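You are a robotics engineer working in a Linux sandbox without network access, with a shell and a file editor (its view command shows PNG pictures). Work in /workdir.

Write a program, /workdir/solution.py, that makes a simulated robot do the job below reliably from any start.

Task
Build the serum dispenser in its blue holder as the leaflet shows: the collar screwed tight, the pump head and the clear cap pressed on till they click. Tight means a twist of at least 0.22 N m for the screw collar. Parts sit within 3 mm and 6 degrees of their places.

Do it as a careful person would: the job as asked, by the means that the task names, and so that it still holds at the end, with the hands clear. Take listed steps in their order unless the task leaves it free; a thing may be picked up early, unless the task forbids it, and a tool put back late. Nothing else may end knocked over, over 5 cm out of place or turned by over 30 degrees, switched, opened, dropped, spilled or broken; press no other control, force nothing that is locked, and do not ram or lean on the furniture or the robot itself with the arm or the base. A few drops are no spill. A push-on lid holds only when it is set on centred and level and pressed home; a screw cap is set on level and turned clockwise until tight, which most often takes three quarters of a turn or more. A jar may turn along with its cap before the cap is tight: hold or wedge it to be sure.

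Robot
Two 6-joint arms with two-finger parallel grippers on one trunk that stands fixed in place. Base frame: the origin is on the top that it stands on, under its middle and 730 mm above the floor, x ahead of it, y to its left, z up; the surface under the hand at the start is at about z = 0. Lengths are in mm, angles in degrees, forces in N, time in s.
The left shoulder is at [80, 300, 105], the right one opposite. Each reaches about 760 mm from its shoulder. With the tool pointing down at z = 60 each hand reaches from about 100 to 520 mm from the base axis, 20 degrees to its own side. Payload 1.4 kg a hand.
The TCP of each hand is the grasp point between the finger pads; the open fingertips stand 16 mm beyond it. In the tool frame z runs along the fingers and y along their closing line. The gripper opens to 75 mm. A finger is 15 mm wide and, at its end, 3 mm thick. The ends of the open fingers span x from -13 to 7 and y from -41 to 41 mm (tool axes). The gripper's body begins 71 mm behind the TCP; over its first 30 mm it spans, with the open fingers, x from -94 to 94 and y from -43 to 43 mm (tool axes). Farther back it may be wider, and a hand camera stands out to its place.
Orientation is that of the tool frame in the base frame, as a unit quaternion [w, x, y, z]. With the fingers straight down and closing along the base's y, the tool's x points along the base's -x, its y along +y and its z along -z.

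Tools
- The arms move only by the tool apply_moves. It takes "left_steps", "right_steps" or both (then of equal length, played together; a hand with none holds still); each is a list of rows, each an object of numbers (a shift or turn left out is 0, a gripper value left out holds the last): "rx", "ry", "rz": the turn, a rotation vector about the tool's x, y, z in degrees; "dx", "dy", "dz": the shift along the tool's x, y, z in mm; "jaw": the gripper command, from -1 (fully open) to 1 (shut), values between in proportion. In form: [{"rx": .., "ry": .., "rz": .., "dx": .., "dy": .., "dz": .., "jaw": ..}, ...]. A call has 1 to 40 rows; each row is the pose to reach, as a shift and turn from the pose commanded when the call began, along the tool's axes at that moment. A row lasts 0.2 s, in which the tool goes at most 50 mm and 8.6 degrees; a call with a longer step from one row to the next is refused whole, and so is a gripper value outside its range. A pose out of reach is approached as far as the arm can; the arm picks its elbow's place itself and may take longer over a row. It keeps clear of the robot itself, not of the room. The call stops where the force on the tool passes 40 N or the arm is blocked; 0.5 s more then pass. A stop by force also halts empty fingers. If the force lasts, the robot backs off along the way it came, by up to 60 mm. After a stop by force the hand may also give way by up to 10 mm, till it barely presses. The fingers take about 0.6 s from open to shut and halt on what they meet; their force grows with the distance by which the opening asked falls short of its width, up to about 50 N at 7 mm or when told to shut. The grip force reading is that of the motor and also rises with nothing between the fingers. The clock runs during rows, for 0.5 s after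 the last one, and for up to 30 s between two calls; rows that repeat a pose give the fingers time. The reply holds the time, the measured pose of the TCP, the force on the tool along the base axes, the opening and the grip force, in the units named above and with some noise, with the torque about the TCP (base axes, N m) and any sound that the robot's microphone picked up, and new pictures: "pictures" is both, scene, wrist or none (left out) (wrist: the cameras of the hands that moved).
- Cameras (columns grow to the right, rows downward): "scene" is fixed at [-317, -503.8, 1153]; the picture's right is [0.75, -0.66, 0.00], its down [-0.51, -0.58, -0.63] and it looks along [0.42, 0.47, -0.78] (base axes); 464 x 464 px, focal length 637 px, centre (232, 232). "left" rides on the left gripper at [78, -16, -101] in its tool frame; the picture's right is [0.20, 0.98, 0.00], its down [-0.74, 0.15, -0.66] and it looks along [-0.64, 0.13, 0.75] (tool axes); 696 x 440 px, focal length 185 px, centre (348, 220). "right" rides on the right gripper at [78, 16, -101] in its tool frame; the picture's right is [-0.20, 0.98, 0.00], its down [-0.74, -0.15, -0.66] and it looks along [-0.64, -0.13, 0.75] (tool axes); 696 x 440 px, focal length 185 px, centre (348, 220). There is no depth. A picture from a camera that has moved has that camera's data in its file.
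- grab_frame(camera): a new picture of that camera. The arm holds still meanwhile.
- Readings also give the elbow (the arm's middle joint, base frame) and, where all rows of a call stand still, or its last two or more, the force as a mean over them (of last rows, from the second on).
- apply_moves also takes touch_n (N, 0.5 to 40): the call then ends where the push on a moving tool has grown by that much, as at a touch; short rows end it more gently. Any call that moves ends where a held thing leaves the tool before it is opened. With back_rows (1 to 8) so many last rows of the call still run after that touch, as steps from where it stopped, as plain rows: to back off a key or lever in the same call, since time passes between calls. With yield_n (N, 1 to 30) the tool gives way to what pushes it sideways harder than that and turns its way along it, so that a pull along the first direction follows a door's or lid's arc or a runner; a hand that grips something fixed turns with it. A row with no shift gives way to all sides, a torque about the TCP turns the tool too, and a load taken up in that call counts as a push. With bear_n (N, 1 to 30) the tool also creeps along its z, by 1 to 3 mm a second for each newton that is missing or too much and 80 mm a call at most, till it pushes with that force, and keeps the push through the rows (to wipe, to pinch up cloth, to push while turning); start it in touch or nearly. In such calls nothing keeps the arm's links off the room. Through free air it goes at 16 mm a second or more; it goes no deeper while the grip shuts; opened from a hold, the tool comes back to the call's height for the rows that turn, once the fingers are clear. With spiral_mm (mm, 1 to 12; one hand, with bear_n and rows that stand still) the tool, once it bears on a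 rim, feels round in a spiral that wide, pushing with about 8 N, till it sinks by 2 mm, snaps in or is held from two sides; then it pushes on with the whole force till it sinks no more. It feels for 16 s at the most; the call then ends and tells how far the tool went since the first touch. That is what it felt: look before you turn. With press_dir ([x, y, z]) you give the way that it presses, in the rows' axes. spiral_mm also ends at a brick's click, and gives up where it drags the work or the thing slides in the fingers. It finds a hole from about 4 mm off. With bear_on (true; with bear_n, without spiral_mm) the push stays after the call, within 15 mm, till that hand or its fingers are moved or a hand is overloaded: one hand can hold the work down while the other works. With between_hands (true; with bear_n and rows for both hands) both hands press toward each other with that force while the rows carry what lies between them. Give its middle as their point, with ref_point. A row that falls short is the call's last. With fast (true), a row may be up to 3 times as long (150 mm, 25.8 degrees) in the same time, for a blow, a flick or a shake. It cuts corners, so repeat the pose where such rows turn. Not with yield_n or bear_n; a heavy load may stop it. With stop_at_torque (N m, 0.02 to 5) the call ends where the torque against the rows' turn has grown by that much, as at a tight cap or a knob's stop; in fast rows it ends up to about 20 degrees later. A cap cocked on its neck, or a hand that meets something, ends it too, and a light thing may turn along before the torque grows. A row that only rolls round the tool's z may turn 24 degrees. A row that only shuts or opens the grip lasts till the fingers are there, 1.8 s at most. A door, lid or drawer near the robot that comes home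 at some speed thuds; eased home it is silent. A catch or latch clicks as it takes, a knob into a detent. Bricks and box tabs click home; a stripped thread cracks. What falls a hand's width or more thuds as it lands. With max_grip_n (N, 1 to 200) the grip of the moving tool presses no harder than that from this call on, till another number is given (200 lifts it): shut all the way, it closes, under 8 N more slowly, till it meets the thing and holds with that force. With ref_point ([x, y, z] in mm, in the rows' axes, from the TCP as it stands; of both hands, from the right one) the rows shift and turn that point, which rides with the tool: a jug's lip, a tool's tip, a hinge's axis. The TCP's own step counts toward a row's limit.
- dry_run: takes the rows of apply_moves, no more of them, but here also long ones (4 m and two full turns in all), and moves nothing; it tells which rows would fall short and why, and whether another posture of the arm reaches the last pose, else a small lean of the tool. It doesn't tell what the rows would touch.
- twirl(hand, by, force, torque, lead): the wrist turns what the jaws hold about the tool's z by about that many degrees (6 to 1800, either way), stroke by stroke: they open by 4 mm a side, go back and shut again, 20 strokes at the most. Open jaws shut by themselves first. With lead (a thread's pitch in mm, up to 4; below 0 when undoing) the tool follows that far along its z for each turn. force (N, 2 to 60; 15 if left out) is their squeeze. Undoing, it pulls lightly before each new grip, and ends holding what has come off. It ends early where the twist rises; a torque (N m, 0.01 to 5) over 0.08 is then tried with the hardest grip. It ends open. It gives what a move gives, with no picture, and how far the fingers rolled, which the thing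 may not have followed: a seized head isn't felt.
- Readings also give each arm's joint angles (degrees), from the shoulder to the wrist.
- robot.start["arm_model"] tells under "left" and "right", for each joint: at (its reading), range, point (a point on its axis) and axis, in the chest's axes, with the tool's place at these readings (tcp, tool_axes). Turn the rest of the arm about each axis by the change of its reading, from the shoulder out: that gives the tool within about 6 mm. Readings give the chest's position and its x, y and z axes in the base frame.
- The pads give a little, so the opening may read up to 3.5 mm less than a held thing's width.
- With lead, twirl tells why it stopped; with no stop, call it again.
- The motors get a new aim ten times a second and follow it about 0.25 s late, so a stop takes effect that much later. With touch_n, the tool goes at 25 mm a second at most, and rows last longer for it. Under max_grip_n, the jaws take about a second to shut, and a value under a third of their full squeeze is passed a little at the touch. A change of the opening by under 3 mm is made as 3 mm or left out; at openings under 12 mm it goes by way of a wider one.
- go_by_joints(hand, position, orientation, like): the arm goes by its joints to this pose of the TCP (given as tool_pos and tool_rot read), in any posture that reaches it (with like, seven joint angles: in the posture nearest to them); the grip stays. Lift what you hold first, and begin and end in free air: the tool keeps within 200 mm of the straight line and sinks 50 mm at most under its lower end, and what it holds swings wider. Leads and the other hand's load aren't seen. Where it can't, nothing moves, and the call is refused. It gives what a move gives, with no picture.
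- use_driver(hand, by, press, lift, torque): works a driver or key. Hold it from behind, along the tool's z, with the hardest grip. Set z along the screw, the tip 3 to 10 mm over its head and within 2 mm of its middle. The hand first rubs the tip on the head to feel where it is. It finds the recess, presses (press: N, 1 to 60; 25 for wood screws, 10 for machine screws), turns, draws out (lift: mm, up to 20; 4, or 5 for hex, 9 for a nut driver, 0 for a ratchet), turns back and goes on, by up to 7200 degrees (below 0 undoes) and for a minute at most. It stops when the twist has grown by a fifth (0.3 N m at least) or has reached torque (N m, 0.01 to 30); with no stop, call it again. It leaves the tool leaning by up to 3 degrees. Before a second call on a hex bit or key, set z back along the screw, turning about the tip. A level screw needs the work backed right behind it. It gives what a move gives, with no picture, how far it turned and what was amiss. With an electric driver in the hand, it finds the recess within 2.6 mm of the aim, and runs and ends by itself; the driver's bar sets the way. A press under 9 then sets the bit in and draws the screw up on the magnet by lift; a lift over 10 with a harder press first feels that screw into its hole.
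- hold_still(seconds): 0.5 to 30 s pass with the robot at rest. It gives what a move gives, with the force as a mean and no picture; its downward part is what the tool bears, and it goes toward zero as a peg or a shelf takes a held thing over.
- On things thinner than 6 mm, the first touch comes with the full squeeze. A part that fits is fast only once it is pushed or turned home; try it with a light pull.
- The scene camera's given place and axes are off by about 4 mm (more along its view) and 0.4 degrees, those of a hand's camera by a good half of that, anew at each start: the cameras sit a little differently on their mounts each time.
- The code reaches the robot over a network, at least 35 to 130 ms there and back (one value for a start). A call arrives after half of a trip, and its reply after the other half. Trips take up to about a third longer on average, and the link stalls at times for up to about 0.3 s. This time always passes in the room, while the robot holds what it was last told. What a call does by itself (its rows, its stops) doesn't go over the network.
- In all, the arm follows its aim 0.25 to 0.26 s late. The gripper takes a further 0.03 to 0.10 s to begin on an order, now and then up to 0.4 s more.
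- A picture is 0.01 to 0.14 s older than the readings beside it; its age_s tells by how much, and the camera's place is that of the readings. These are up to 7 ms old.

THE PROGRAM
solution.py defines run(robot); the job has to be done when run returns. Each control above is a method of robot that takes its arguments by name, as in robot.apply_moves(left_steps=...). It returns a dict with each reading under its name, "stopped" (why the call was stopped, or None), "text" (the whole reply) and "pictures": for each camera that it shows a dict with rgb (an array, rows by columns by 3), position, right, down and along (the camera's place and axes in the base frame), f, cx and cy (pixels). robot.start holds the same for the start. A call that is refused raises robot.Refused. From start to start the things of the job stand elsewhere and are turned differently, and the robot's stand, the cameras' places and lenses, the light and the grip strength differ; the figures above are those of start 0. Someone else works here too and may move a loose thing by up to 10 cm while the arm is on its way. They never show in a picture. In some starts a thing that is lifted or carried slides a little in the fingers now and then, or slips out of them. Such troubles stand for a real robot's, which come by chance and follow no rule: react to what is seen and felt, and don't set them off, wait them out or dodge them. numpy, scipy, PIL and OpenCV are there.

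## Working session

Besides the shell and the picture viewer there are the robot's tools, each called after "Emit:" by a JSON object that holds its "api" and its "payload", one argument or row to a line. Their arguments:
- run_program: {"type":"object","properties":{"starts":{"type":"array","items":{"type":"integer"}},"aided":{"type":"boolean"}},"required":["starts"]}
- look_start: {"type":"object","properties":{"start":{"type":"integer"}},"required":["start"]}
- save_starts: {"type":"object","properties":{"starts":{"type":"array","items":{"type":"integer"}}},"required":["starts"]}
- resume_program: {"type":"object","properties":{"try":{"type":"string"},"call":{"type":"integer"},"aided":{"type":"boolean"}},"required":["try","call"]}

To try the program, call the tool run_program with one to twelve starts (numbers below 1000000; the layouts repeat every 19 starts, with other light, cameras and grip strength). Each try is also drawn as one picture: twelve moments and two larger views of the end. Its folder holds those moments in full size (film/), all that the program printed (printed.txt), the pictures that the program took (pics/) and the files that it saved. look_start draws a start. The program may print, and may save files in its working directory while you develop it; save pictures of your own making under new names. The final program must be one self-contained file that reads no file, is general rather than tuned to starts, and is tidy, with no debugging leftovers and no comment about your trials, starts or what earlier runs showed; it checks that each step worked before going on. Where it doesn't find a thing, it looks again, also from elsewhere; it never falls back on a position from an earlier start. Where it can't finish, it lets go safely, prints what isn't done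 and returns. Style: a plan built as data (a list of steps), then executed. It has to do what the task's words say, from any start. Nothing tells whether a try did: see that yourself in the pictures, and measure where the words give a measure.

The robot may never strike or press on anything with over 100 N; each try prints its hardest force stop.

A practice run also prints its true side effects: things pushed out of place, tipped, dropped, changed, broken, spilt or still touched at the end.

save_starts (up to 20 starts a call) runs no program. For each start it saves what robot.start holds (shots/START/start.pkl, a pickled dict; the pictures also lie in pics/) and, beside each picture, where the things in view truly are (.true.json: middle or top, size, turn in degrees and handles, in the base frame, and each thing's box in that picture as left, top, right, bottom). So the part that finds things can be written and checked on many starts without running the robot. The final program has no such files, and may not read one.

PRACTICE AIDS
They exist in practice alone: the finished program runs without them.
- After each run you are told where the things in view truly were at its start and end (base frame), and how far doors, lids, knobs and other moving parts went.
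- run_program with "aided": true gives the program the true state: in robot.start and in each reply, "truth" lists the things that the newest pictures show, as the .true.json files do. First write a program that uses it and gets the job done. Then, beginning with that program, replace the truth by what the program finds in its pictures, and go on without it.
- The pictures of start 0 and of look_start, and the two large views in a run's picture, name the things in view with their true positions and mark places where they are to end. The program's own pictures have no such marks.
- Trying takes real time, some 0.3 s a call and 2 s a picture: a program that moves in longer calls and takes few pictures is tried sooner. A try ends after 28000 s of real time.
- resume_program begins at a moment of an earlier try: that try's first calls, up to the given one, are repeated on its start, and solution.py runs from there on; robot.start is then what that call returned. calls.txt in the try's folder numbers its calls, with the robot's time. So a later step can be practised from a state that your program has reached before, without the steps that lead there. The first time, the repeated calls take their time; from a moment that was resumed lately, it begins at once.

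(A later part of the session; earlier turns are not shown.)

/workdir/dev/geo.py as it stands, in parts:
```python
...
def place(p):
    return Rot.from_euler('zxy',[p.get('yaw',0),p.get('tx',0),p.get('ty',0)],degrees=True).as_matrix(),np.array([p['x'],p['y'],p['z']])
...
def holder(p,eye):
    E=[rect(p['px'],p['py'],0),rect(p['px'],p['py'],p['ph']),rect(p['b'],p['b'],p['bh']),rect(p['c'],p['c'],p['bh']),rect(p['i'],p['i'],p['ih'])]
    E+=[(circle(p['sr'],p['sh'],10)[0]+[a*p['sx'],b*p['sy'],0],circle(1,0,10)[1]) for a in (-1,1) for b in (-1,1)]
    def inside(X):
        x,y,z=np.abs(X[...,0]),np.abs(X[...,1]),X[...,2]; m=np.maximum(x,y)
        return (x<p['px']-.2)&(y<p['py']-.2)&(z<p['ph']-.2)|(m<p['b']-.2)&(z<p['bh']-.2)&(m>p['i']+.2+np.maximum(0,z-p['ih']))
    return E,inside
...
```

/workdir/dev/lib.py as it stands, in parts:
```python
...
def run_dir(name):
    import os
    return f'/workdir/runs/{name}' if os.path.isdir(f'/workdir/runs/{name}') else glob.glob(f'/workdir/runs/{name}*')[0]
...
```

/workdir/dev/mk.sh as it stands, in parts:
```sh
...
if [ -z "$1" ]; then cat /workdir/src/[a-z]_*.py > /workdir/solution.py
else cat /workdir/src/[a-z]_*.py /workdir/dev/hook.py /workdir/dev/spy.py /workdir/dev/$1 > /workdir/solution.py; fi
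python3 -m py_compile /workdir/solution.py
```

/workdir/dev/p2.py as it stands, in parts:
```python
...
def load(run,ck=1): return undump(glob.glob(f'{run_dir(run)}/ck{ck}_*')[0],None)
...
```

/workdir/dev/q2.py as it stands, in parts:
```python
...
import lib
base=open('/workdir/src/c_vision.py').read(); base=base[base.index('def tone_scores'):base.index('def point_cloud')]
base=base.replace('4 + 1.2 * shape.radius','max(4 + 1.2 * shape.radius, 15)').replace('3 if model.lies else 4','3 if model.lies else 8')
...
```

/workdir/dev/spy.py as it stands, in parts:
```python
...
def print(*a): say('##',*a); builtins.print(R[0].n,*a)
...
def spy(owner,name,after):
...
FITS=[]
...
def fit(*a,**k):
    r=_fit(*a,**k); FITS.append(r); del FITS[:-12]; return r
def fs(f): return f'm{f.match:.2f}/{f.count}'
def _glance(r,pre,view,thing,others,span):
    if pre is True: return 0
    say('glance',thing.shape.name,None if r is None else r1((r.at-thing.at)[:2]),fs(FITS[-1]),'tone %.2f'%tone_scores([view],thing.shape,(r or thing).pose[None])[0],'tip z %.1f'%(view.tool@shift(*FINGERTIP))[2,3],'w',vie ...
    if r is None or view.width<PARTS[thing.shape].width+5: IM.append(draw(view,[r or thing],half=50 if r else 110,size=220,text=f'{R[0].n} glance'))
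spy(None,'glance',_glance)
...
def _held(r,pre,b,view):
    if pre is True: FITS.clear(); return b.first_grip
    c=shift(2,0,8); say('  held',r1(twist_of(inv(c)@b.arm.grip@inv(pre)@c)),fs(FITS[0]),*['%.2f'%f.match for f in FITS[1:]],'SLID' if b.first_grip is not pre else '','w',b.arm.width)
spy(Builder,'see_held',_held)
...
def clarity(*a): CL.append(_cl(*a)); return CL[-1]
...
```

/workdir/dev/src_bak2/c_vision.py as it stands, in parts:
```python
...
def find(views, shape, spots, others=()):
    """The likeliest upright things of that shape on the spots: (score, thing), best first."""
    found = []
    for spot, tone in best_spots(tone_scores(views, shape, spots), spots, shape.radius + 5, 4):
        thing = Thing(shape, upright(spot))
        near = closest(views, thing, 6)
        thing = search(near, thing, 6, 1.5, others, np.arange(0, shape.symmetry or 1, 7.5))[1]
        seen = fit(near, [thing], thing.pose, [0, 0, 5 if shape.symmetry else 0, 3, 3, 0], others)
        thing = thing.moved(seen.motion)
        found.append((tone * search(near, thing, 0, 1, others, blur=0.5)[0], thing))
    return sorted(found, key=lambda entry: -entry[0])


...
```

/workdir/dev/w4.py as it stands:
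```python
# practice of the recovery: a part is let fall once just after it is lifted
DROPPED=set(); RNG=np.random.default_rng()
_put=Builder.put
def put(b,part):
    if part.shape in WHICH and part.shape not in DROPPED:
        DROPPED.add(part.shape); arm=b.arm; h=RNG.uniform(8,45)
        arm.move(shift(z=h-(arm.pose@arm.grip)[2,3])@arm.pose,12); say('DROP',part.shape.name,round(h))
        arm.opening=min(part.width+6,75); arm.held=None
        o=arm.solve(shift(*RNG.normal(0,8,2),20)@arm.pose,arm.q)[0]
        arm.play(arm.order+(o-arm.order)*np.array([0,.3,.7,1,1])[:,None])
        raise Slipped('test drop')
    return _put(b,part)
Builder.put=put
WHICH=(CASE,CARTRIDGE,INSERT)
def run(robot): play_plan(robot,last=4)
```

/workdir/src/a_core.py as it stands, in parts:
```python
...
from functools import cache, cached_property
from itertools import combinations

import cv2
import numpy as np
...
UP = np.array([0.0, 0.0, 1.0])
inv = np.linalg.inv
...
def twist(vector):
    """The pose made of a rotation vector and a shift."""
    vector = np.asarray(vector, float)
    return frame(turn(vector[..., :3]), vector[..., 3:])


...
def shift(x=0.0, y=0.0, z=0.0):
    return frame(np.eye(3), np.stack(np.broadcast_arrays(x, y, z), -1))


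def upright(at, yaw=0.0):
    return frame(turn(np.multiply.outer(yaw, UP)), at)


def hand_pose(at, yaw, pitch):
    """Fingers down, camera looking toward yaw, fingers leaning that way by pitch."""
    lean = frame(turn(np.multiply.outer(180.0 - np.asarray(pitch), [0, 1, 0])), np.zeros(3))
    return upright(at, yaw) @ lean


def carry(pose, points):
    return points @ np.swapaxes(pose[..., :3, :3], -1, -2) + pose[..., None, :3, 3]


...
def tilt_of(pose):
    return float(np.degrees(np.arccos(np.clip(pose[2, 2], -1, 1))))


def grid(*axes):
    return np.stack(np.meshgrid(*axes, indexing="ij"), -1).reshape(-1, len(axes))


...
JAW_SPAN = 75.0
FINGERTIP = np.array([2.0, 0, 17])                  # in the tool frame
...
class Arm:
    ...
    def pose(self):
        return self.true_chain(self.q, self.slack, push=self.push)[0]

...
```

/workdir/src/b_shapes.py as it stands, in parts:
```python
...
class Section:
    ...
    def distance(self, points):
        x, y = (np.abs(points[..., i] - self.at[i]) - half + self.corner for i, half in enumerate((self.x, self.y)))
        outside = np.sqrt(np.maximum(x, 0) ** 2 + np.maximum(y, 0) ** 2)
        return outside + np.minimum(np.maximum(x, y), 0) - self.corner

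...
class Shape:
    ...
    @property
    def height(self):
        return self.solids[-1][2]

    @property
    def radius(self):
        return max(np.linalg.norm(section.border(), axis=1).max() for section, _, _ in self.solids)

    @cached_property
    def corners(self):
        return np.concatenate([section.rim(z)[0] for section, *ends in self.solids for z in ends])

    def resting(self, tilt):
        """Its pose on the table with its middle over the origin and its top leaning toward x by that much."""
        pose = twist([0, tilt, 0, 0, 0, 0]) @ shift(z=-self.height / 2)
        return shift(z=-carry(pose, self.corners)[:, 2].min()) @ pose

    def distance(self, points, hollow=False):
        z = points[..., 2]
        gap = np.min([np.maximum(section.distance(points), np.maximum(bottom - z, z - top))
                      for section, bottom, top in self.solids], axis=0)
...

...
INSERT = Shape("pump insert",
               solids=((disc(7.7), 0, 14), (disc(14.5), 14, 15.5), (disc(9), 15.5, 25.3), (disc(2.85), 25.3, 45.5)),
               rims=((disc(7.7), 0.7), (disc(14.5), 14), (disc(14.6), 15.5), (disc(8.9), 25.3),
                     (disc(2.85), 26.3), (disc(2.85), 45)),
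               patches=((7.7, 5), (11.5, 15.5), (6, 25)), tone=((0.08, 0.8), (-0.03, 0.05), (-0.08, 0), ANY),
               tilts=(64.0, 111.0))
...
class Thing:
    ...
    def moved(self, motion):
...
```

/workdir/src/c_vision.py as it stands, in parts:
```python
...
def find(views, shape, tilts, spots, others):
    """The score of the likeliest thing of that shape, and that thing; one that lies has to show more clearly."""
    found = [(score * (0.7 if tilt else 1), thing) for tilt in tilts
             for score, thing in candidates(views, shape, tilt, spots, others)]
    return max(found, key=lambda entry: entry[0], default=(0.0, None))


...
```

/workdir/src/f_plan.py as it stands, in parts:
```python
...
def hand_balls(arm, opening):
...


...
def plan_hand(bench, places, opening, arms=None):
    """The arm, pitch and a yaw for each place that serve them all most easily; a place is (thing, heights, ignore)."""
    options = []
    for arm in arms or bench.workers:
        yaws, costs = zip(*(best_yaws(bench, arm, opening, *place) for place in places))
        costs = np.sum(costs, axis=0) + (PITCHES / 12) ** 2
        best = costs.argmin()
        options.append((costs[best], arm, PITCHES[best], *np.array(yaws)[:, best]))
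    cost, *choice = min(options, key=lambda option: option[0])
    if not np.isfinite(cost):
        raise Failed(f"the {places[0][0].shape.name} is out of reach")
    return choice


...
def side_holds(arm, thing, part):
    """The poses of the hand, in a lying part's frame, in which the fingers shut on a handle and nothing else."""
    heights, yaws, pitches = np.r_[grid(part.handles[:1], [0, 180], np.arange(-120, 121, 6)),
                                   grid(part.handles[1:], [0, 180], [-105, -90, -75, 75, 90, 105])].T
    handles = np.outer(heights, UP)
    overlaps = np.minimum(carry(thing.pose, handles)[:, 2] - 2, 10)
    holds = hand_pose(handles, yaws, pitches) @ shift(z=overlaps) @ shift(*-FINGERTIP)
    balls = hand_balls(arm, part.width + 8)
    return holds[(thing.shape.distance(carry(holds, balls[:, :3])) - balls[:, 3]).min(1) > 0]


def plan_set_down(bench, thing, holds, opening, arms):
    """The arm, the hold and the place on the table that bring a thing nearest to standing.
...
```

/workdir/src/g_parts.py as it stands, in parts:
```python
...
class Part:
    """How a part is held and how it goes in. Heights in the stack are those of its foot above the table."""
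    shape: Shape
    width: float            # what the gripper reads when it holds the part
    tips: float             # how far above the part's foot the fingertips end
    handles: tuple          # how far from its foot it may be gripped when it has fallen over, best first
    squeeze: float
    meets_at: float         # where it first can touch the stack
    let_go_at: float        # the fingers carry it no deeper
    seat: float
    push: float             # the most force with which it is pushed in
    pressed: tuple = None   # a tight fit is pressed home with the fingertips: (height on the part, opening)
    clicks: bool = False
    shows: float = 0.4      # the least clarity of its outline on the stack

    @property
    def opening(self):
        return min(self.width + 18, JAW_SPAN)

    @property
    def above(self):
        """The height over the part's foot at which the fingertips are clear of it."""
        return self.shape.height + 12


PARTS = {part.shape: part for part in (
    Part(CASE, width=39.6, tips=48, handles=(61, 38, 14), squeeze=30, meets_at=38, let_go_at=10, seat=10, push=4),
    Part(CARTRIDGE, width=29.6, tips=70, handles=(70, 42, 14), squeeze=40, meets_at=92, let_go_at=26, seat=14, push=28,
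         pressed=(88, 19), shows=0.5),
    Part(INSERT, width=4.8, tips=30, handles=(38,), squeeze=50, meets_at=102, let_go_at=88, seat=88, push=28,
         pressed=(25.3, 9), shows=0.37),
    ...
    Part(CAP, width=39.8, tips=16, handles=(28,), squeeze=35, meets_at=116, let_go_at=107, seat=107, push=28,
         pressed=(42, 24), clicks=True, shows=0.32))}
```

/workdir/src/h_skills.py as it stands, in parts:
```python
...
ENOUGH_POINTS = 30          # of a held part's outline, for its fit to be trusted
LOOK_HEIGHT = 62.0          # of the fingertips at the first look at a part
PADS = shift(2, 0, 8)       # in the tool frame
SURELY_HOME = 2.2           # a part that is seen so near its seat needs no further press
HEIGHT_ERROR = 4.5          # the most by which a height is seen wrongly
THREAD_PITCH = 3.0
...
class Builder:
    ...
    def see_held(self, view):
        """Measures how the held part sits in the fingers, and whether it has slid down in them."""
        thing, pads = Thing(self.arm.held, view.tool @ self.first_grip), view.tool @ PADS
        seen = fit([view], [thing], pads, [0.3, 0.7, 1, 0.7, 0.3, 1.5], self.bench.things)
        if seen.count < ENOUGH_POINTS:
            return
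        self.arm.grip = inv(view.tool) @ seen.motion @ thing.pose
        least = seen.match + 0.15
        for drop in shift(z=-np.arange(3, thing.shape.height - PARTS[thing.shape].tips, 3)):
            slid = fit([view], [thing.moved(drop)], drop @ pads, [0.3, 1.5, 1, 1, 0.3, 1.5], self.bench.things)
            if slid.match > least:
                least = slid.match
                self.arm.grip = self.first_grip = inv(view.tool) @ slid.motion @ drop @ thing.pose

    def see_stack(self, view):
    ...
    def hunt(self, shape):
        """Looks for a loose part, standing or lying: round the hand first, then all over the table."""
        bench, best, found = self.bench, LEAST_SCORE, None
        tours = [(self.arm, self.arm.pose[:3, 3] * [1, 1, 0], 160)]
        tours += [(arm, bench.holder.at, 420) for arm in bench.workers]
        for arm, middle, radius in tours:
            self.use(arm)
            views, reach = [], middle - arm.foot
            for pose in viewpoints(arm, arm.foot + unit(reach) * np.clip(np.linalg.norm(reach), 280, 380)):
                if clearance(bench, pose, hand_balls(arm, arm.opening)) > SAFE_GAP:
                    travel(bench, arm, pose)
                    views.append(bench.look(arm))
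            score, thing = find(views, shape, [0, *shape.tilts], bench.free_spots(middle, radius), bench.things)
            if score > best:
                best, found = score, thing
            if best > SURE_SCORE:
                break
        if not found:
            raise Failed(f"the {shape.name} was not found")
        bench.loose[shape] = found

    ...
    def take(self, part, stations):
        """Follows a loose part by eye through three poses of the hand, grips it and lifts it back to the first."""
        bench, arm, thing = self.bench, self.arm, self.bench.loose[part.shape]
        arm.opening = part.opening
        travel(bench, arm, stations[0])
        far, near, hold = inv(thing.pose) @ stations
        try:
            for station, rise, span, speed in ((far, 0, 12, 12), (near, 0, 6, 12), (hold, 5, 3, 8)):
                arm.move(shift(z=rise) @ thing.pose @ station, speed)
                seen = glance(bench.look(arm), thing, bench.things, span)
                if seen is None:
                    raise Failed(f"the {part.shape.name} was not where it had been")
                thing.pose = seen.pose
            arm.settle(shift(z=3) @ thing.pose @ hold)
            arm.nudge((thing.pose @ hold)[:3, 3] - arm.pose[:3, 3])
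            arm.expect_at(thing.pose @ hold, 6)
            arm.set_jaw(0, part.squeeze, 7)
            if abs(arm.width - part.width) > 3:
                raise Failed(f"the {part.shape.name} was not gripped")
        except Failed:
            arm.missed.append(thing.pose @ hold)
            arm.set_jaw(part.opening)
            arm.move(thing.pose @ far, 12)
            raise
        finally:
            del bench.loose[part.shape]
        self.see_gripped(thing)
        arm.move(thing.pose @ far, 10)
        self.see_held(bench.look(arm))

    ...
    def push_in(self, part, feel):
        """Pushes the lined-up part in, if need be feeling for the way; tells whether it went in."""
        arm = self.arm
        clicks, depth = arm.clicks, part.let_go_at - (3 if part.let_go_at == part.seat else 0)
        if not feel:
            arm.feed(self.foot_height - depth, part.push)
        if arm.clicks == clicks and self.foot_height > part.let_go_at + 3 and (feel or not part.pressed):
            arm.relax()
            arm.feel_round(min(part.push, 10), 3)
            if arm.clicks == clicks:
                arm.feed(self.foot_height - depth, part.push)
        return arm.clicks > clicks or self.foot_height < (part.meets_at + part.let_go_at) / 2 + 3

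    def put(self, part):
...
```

```bash
cd /workdir; python3 - <<'E'
import re
def sub(f,a,b,n=1):
    s=open(f).read(); assert s.count(a)==n,(f,a,s.count(a)); open(f,'w').write(s.replace(a,b))
A='src/a_core.py'; B='src/b_shapes.py'; F='src/f_plan.py'; G='src/g_parts.py'; H='src/h_skills.py'; Z='src/z_main.py'; E='src/e_bench.py'
sub(H,'''        """Measures how the held part sits in the fingers, and whether it has slid down in them."""
        thing, pads = Thing(self.arm.held, view.tool @ self.first_grip), view.tool @ PADS
        seen = fit([view], [thing], pads, [0.3, 0.7, 1, 0.7, 0.3, 1.5], self.bench.things)
        if seen.count < ENOUGH_POINTS:
            return
        self.arm.grip = inv(view.tool) @ seen.motion @ thing.pose
        least = seen.match + 0.15
        for drop in shift(z=-np.arange(3, thing.shape.height - PARTS[thing.shape].tips, 3)):
            slid = fit([view], [thing.moved(drop)], drop @ pads, [0.3, 1.5, 1, 1, 0.3, 1.5], self.bench.things)
            if slid.match > least:
                least = slid.match
                self.arm.grip = self.first_grip = inv(view.tool) @ slid.motion @ drop @ thing.pose
''','''        """Measures how the held part sits in the fingers, and whether it has slid down or swung in them."""
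        arm, part, others = self.arm, PARTS[self.arm.held], self.bench.things

        def fitted(drop, swing, spread):
            pads = shift(z=-drop) @ view.tool @ PADS @ twist([0, swing, 0, 0, 0, 0])
            thing = Thing(part.shape, pads @ inv(PADS) @ self.first_grip)
            seen = fit([view], [thing], pads, spread, others)
            thing = thing.moved(seen.motion)
            score = seen.match + clarity([view], thing, others) - (drop + abs(swing)) / 200
            return score if seen.count >= ENOUGH_POINTS else 0, inv(view.tool) @ thing.pose

        score, grip = fitted(0, 0, [0.3, 0.7, 1, 0.7, 0.3, 1.5])
        if not score:
            return
        slides = grid(np.arange(0, part.shape.height - part.tips, 3), [-8, -4, 0, 4, 8])
        slid_score, slid = max((fitted(*slide, [0.3, 1.5, 1, 1, 0.3, 1.5]) for slide in slides), key=itemgetter(0))
        if slid_score > score + part.deceives:
            grip = self.first_grip = slid
        arm.grip = grip
''')
sub(A,'from itertools import combinations\n','from itertools import combinations\nfrom operator import itemgetter\n')
for f in (F,'src/c_vision.py'):
    s=open(f).read(); s=s.replace('key=lambda option: option[0]','key=itemgetter(0)').replace('key=lambda entry: entry[0]','key=itemgetter(0)'); open(f,'w').write(s)
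sub(H,'''        return arm.clicks > clicks or self.foot_height < (part.meets_at + part.let_go_at) / 2 + 3
''','''        return arm.clicks > clicks or self.foot_height < part.caught_at
''')
sub(G,'''    shows: float = 0.4      # the least clarity of its outline on the stack
''','''    shows: float = 0.4      # the least clarity of its outline on the stack
    deceives: float = 0.12  # by how much a wrong pose in the fingers may fit the picture better than the right one
''')
sub(G,'''    width: float            # what the gripper reads when it holds the part
''','')
sub(G,'''        return min(self.width + 18, JAW_SPAN)
''','''        return self.shape.width_at(self.tips) + 17.5

    @property
    def caught_at(self):
        """The height under which the stack holds the part, so that it is let go rather than drawn out again."""
        return max((self.meets_at + self.let_go_at) / 2 + 3, self.meets_at - 8)
''')
s=open(G).read(); s=re.sub(r'width=[\d.]+, ','',s); s=s.replace('handles=(38,)','handles=(38, 6)').replace('shows=0.32','shows=0.32, deceives=0.35'); open(G,'w').write(s)
sub(B,'''    @cached_property
    def corners(self):''','''    def width_at(self, z):
        return 2 * next((section for section, _, top in self.solids if z < top), self.solids[-1][0]).y

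    @cached_property
    def corners(self):''')
sub(F,'''    heights, yaws, pitches = np.r_[grid(part.handles[:1], [0, 180], np.arange(-120, 121, 6)),
                                   grid(part.handles[1:], [0, 180], [-105, -90, -75, 75, 90, 105])].T
    handles = np.outer(heights, UP)
    overlaps = np.minimum(carry(thing.pose, handles)[:, 2] - 2, 10)
    holds = hand_pose(handles, yaws, pitches) @ shift(z=overlaps) @ shift(*-FINGERTIP)
    balls = hand_balls(arm, part.width + 8)
    return holds[(thing.shape.distance(carry(holds, balls[:, :3])) - balls[:, 3]).min(1) > 0]
''','''    found = []
    for handle in part.handles:
        pitches = np.array([-120, -105, -90, -75, 75, 90, 105, 120]) if found else np.arange(-120, 121, 6)
        overlap = min((thing.pose @ shift(z=handle))[2, 3] - 2, 10)
        holds = hand_pose(handle * UP, *grid([0, 180], pitches).T) @ shift(*(overlap * UP - FINGERTIP))
        balls = hand_balls(arm, thing.shape.width_at(handle) + 7.5)
        found.append(holds[(thing.shape.distance(carry(holds, balls[:, :3])) - balls[:, 3]).min(1) > 0])
    return np.concatenate(found)
''')
sub(H,'''            if abs(arm.width - part.width) > 3:
''','''            if abs(arm.width + PAD_GIVE - part.shape.width_at((hold @ shift(*FINGERTIP))[2, 3])) > 3:
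''')
sub(H,'''PADS = shift(2, 0, 8)       # in the tool frame
''','''PADS = shift(2, 0, 8)       # in the tool frame
PAD_GIVE = 0.7              # by which the gripper reads less than a held part's width
''')
sub(H,'''        tours = [(self.arm, self.arm.pose[:3, 3] * [1, 1, 0], 160)]
        tours += [(arm, bench.holder.at, 420) for arm in bench.workers]
        for arm, middle, radius in tours:
''','''        tours = [(self.arm, self.arm.pose[:3, 3] * [1, 1, 0], 160, 1.5)]
        tours += [(arm, bench.holder.at, 420, 1.0) for arm in bench.workers]
        for arm, middle, radius, odds in tours:
''')
sub(H,'''            if score > best:
                best, found = score, thing
''','''            if odds * score > best:
                best, found = odds * score, thing
''')
sub('dev/spy.py','view.width<PARTS[thing.shape].width+5','view.width<PARTS[thing.shape].opening-13')
sub('dev/spy.py',"""fs(FITS[0]),*['%.2f'%f.match for f in FITS[1:]],""","""fs(FITS[0]),'max %.2f'%max(f.match for f in FITS),""")
sub('dev/spy.py','del FITS[:-12]','del FITS[:-80]')
sub('dev/w4.py','min(part.width+6,75)','part.opening-12')
E
tail -45 src/g_parts.py; cat > dev/p5.py <<'E'
from p2 import *
for run,at,yaw in (('038_start9',(228,126.4),-47),('038_start18',(183.1,424.6),-59),('038_start0',(294,330),None)):
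    b=load(run,3); bench=b.bench; part=PARTS[INSERT]; b1=load(run,1); bench.views=b1.bench.views
    if yaw is None: yaw=float([l for l in open(run_dir(run)+'/spy.txt') if 'hunt pump' in l][-1].split()[-1])
    t=bench.loose[INSERT]=Thing(INSERT,upright([*at,0],yaw)@INSERT.resting(111))
    for hop in range(3):
        t0=time.time()
        try: arm,hold,place=plan_set_down(bench,t,side_holds(b.arm,t,part),part.opening,bench.workers)
        except Failed as e: print(run,e); break
        print(run,arm.side,'tip at',(hold@shift(*FINGERTIP))[:3,3].round(1),'w',INSERT.width_at((hold@shift(*FINGERTIP))[2,3]),'-> tilt %.0f'%tilt_of(place),place[:3,3].round(),'%.1fs'%(time.time()-t0))
        t=bench.loose[INSERT]=Thing(INSERT,place)
        if not t.lies: break
for p in PARTS.values(): print(p.shape.name,p.opening,p.caught_at)
E
cd dev;  export OMP_NUM_THREADS=1 OPENBLAS_NUM_THREADS=1; time python3 p5.py
```

```text
@dataclass(frozen=True)
class Part:
    """How a part is held and how it goes in. Heights in the stack are those of its foot above the table."""
    shape: Shape
    tips: float             # how far above the part's foot the fingertips end
    handles: tuple          # how far from its foot it may be gripped when it has fallen over, best first
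    squeeze: float
    meets_at: float         # where it first can touch the stack
    let_go_at: float        # the fingers carry it no deeper
    seat: float
    push: float             # the most force with which it is pushed in
    pressed: tuple = None   # a tight fit is pressed home with the fingertips: (height on the part, opening)
    clicks: bool = False
    shows: float = 0.4      # the least clarity of its outline on the stack
    deceives: float = 0.12  # by how much a wrong pose in the fingers may fit the picture better than the right one

    @property
    def opening(self):
        return self.shape.width_at(self.tips) + 17.5

    @property
    def caught_at(self):
        """The height under which the stack holds the part, so that it is let go rather than drawn out again."""
        return max((self.meets_at + self.let_go_at) / 2 + 3, self.meets_at - 8)

    @property
    def above(self):
        """The height over the part's foot at which the fingertips are clear of it."""
        return self.shape.height + 12


PARTS = {part.shape: part for part in (
    Part(CASE, tips=48, handles=(61, 38, 14), squeeze=30, meets_at=38, let_go_at=10, seat=10, push=4),
    Part(CARTRIDGE, tips=70, handles=(70, 42, 14), squeeze=40, meets_at=92, let_go_at=26, seat=14, push=28,
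         pressed=(88, 19), shows=0.5),
    Part(INSERT, tips=30, handles=(38, 6), squeeze=50, meets_at=102, let_go_at=88, seat=88, push=28,
         pressed=(25.3, 9), shows=0.37),
    Part(COLLAR, tips=7, handles=(16,), squeeze=30, meets_at=103.5, let_go_at=88, seat=88, push=11),
    Part(SPRING, tips=4, handles=(7,), squeeze=25, meets_at=133.5, let_go_at=114, seat=114, push=4,
         shows=0.16),
    Part(HEAD, tips=8, handles=(16,), squeeze=50, meets_at=133.5, let_go_at=119.5, seat=119.5, push=28,
         pressed=(25, 9), clicks=True),
    Part(CAP, tips=16, handles=(28,), squeeze=35, meets_at=116, let_go_at=107, seat=107, push=28,
         pressed=(42, 24), clicks=True, shows=0.32, deceives=0.35))}
038_start9 there is no way to set the pump insert down
038_start18 left tip at [10. -0.  6.] w 15.4 -> tilt 64 [328. 544.   7.] 24.5s
038_start18 left tip at [ 5.  -0.  29.3] w 5.7 -> tilt 0 [233. 436.   0.] 18.5s
038_start0 left tip at [ 9.7 -0.   3.4] w 15.4 -> tilt 64 [309. 320.   7.] 55.2s
038_start0 left tip at [ 5.9 -0.  29.9] w 5.7 -> tilt 0 [291. 330.   0.] 44.6s
case 57.1 30
cartridge 47.4 84
pump insert 23.2 98.0
collar 58.9 98.75
spring 29.1 126.75
pump head 39.1 129.5
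cap 57.3 114.5
real	3m12.957s
user	3m5.571s
sys	0m2.308s
```

```bash
cd /workdir; ls; ls src dev; wc -l src/*.py; grep -n "part.width\|\.width\b" src/*.py dev/spy.py dev/w4.py dev/w.py; cat dev/mk.sh; cat dev/w.py
```

```text
__pycache__
dev
pics
runs
shots
solution.py
src
start0
dev:
__pycache__
a.txt
b.txt
base.py
bench_0.pkl
bench_1.pkl
bench_10.pkl
bench_11.pkl
bench_12.pkl
bench_13.pkl
bench_14.pkl
bench_15.pkl
bench_16.pkl
bench_17.pkl
bench_18.pkl
bench_2.pkl
bench_3.pkl
bench_4.pkl
bench_5.pkl
bench_6.pkl
bench_7.pkl
bench_8.pkl
bench_9.pkl
cal_0.pkl
cal_1.pkl
cal_10.pkl
cal_11.pkl
cal_12.pkl
cal_13.pkl
cal_14.pkl
cal_15.pkl
cal_16.pkl
cal_17.pkl
cal_18.pkl
cal_2.pkl
cal_3.pkl
cal_4.pkl
cal_5.pkl
cal_6.pkl
cal_7.pkl
cal_8.pkl
cal_9.pkl
carve.py
ck
ck_012_48.pkl
cloud_0.pkl
cloud_1.pkl
cloud_11.pkl
cloud_12.pkl
cloud_14.pkl
cloud_18.pkl
cloud_3.pkl
cloud_4.pkl
cloud_9.pkl
d1.py
d2.py
d3.py
dr.py
dryX.npy
ex.py
fitk.py
fitk2.py
g1.py
g2.py
g3.py
g4.py
gauge.py
geo.py
gl.py
h1.py
held.pkl
hm.py
hm2.py
hook.py
hs.py
i1.py
k1.py
k2.py
k3.py
k4.py
k5.py
kin.py
l1.py
l1.txt
l2.txt
lay.py
leaf.py
lib.py
lu.py
m0.png
m1.png
m2.py
m3.py
mask_left.png
mask_right.png
meas.pkl
mk.sh
mkck.py
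mkheld.py
mkheld2.py
models.py
mont.py
n1.py
nud.npy
obj1.pkl
obj2.pkl
obj3.pkl
occ.npy
p1.py
p2.py
p3.py
p4.py
p5.py
q.py
q1.py
q2.py
q3.py
q4.py
q5.py
q6.py
q7.py
r2.py
reach.py
s1.py
sfm.py
sfm2.py
show.py
sl.py
sl2.py
sl3.py
sl3_0.pkl
sl3_1.pkl
sl4.py
spy.py
src_bak1
src_bak2
src_bak3
src_bak4
survey_solution.py
sv.py
sv2.py
t1.py
t10.py
t11.py
t2.py
t3.py
t4.py
t5.py
t6.py
t7.py
t8.py
t9.py
tr.py
v.png
v2.png
w.py
w2.py
w3.py
w4.py
w5.py

src:
a_core.py
b_shapes.py
c_vision.py
d_calib.py
e_bench.py
f_plan.py
g_parts.py
h_skills.py
z_main.py
  331 src/a_core.py
  172 src/b_shapes.py
  286 src/c_vision.py
   65 src/d_calib.py
  161 src/e_bench.py
  200 src/f_plan.py
   48 src/g_parts.py
  433 src/h_skills.py
   28 src/z_main.py
 1724 total
src/a_core.py:202:        self.width = reply[self.side + "_gripper_width"]
src/a_core.py:228:        if self.held and ("left the tool" in str(stopped) or self.width < self.held_width / 2):
src/a_core.py:231:        if self.held and self.width < self.held_width - 2.5:
src/a_core.py:232:            self.held_width, self.grip = self.width, self.hanging_grip()
src/c_vision.py:18:        self.arm, self.slack, self.push, self.width = arm, arm.slack, arm.push, arm.width
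src/c_vision.py:45:        for corners in [PALM] + [(FINGER + [0, self.width / 2, 0]) * [1, side, 1] for side in (-1, 1)]:
src/f_plan.py:61:    balls = hand_balls(arm, arm.width if arm.held else arm.opening)
src/h_skills.py:54:        arm.held, arm.held_width = thing.shape, arm.width
src/h_skills.py:204:            if abs(arm.width + PAD_GIVE - part.shape.width_at((hold @ shift(*FINGERTIP))[2, 3])) > 3:
src/h_skills.py:432:                self.let_go(min(self.arm.width + 18, JAW_SPAN), 10)
dev/spy.py:24:    say('glance',thing.shape.name,None if r is None else r1((r.at-thing.at)[:2]),fs(FITS[-1]),'tone %.2f'%tone_scores([view],thing.shape,(r or thing).pose[None])[0],'tip z %.1f'%(view.tool@shift(*FINGERTIP))[2,3],'w',view.width)
dev/spy.py:25:    if r is None or view.width<PARTS[thing.shape].opening-13: IM.append(draw(view,[r or thing],half=50 if r else 110,size=220,text=f'{R[0].n} glance'))
dev/spy.py:30:    v=LAST[0]; thing=b.in_hand(v)[0]; say('gripped',r1((thing.pose-pre)[:2,3]),fs(FITS[-1]),'in tool',r1((b.arm.grip@shift(z=h))[:3,3]),'w',b.arm.width,b.arm.reply[b.arm.side+'_grasp_force'])
dev/spy.py:45:    c=shift(2,0,8); say('  held',r1(twist_of(inv(c)@b.arm.grip@inv(pre)@c)),fs(FITS[0]),'max %.2f'%max(f.match for f in FITS),'SLID' if b.first_grip is not pre else '','w',b.arm.width)
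dev/spy.py:72:    say('feed',r1(a),' '.join(TR),'| side',r1((arm.pose-pre)[:2,3]),'w',arm.width)
dev/spy.py:90:    else: say('twist z %.1f w %.1f'%((b.arm.pose@shift(*FINGERTIP))[2,3],b.arm.width),s)
#!/bin/bash
# usage: mk.sh [driver.py]  -> solution.py = src (+ hook + driver)
if [ -z "$1" ]; then cat /workdir/src/[a-z]_*.py > /workdir/solution.py
else cat /workdir/src/[a-z]_*.py /workdir/dev/hook.py /workdir/dev/spy.py /workdir/dev/$1 > /workdir/solution.py; fi
python3 -m py_compile /workdir/solution.py
def run(robot): play_plan(robot)
```

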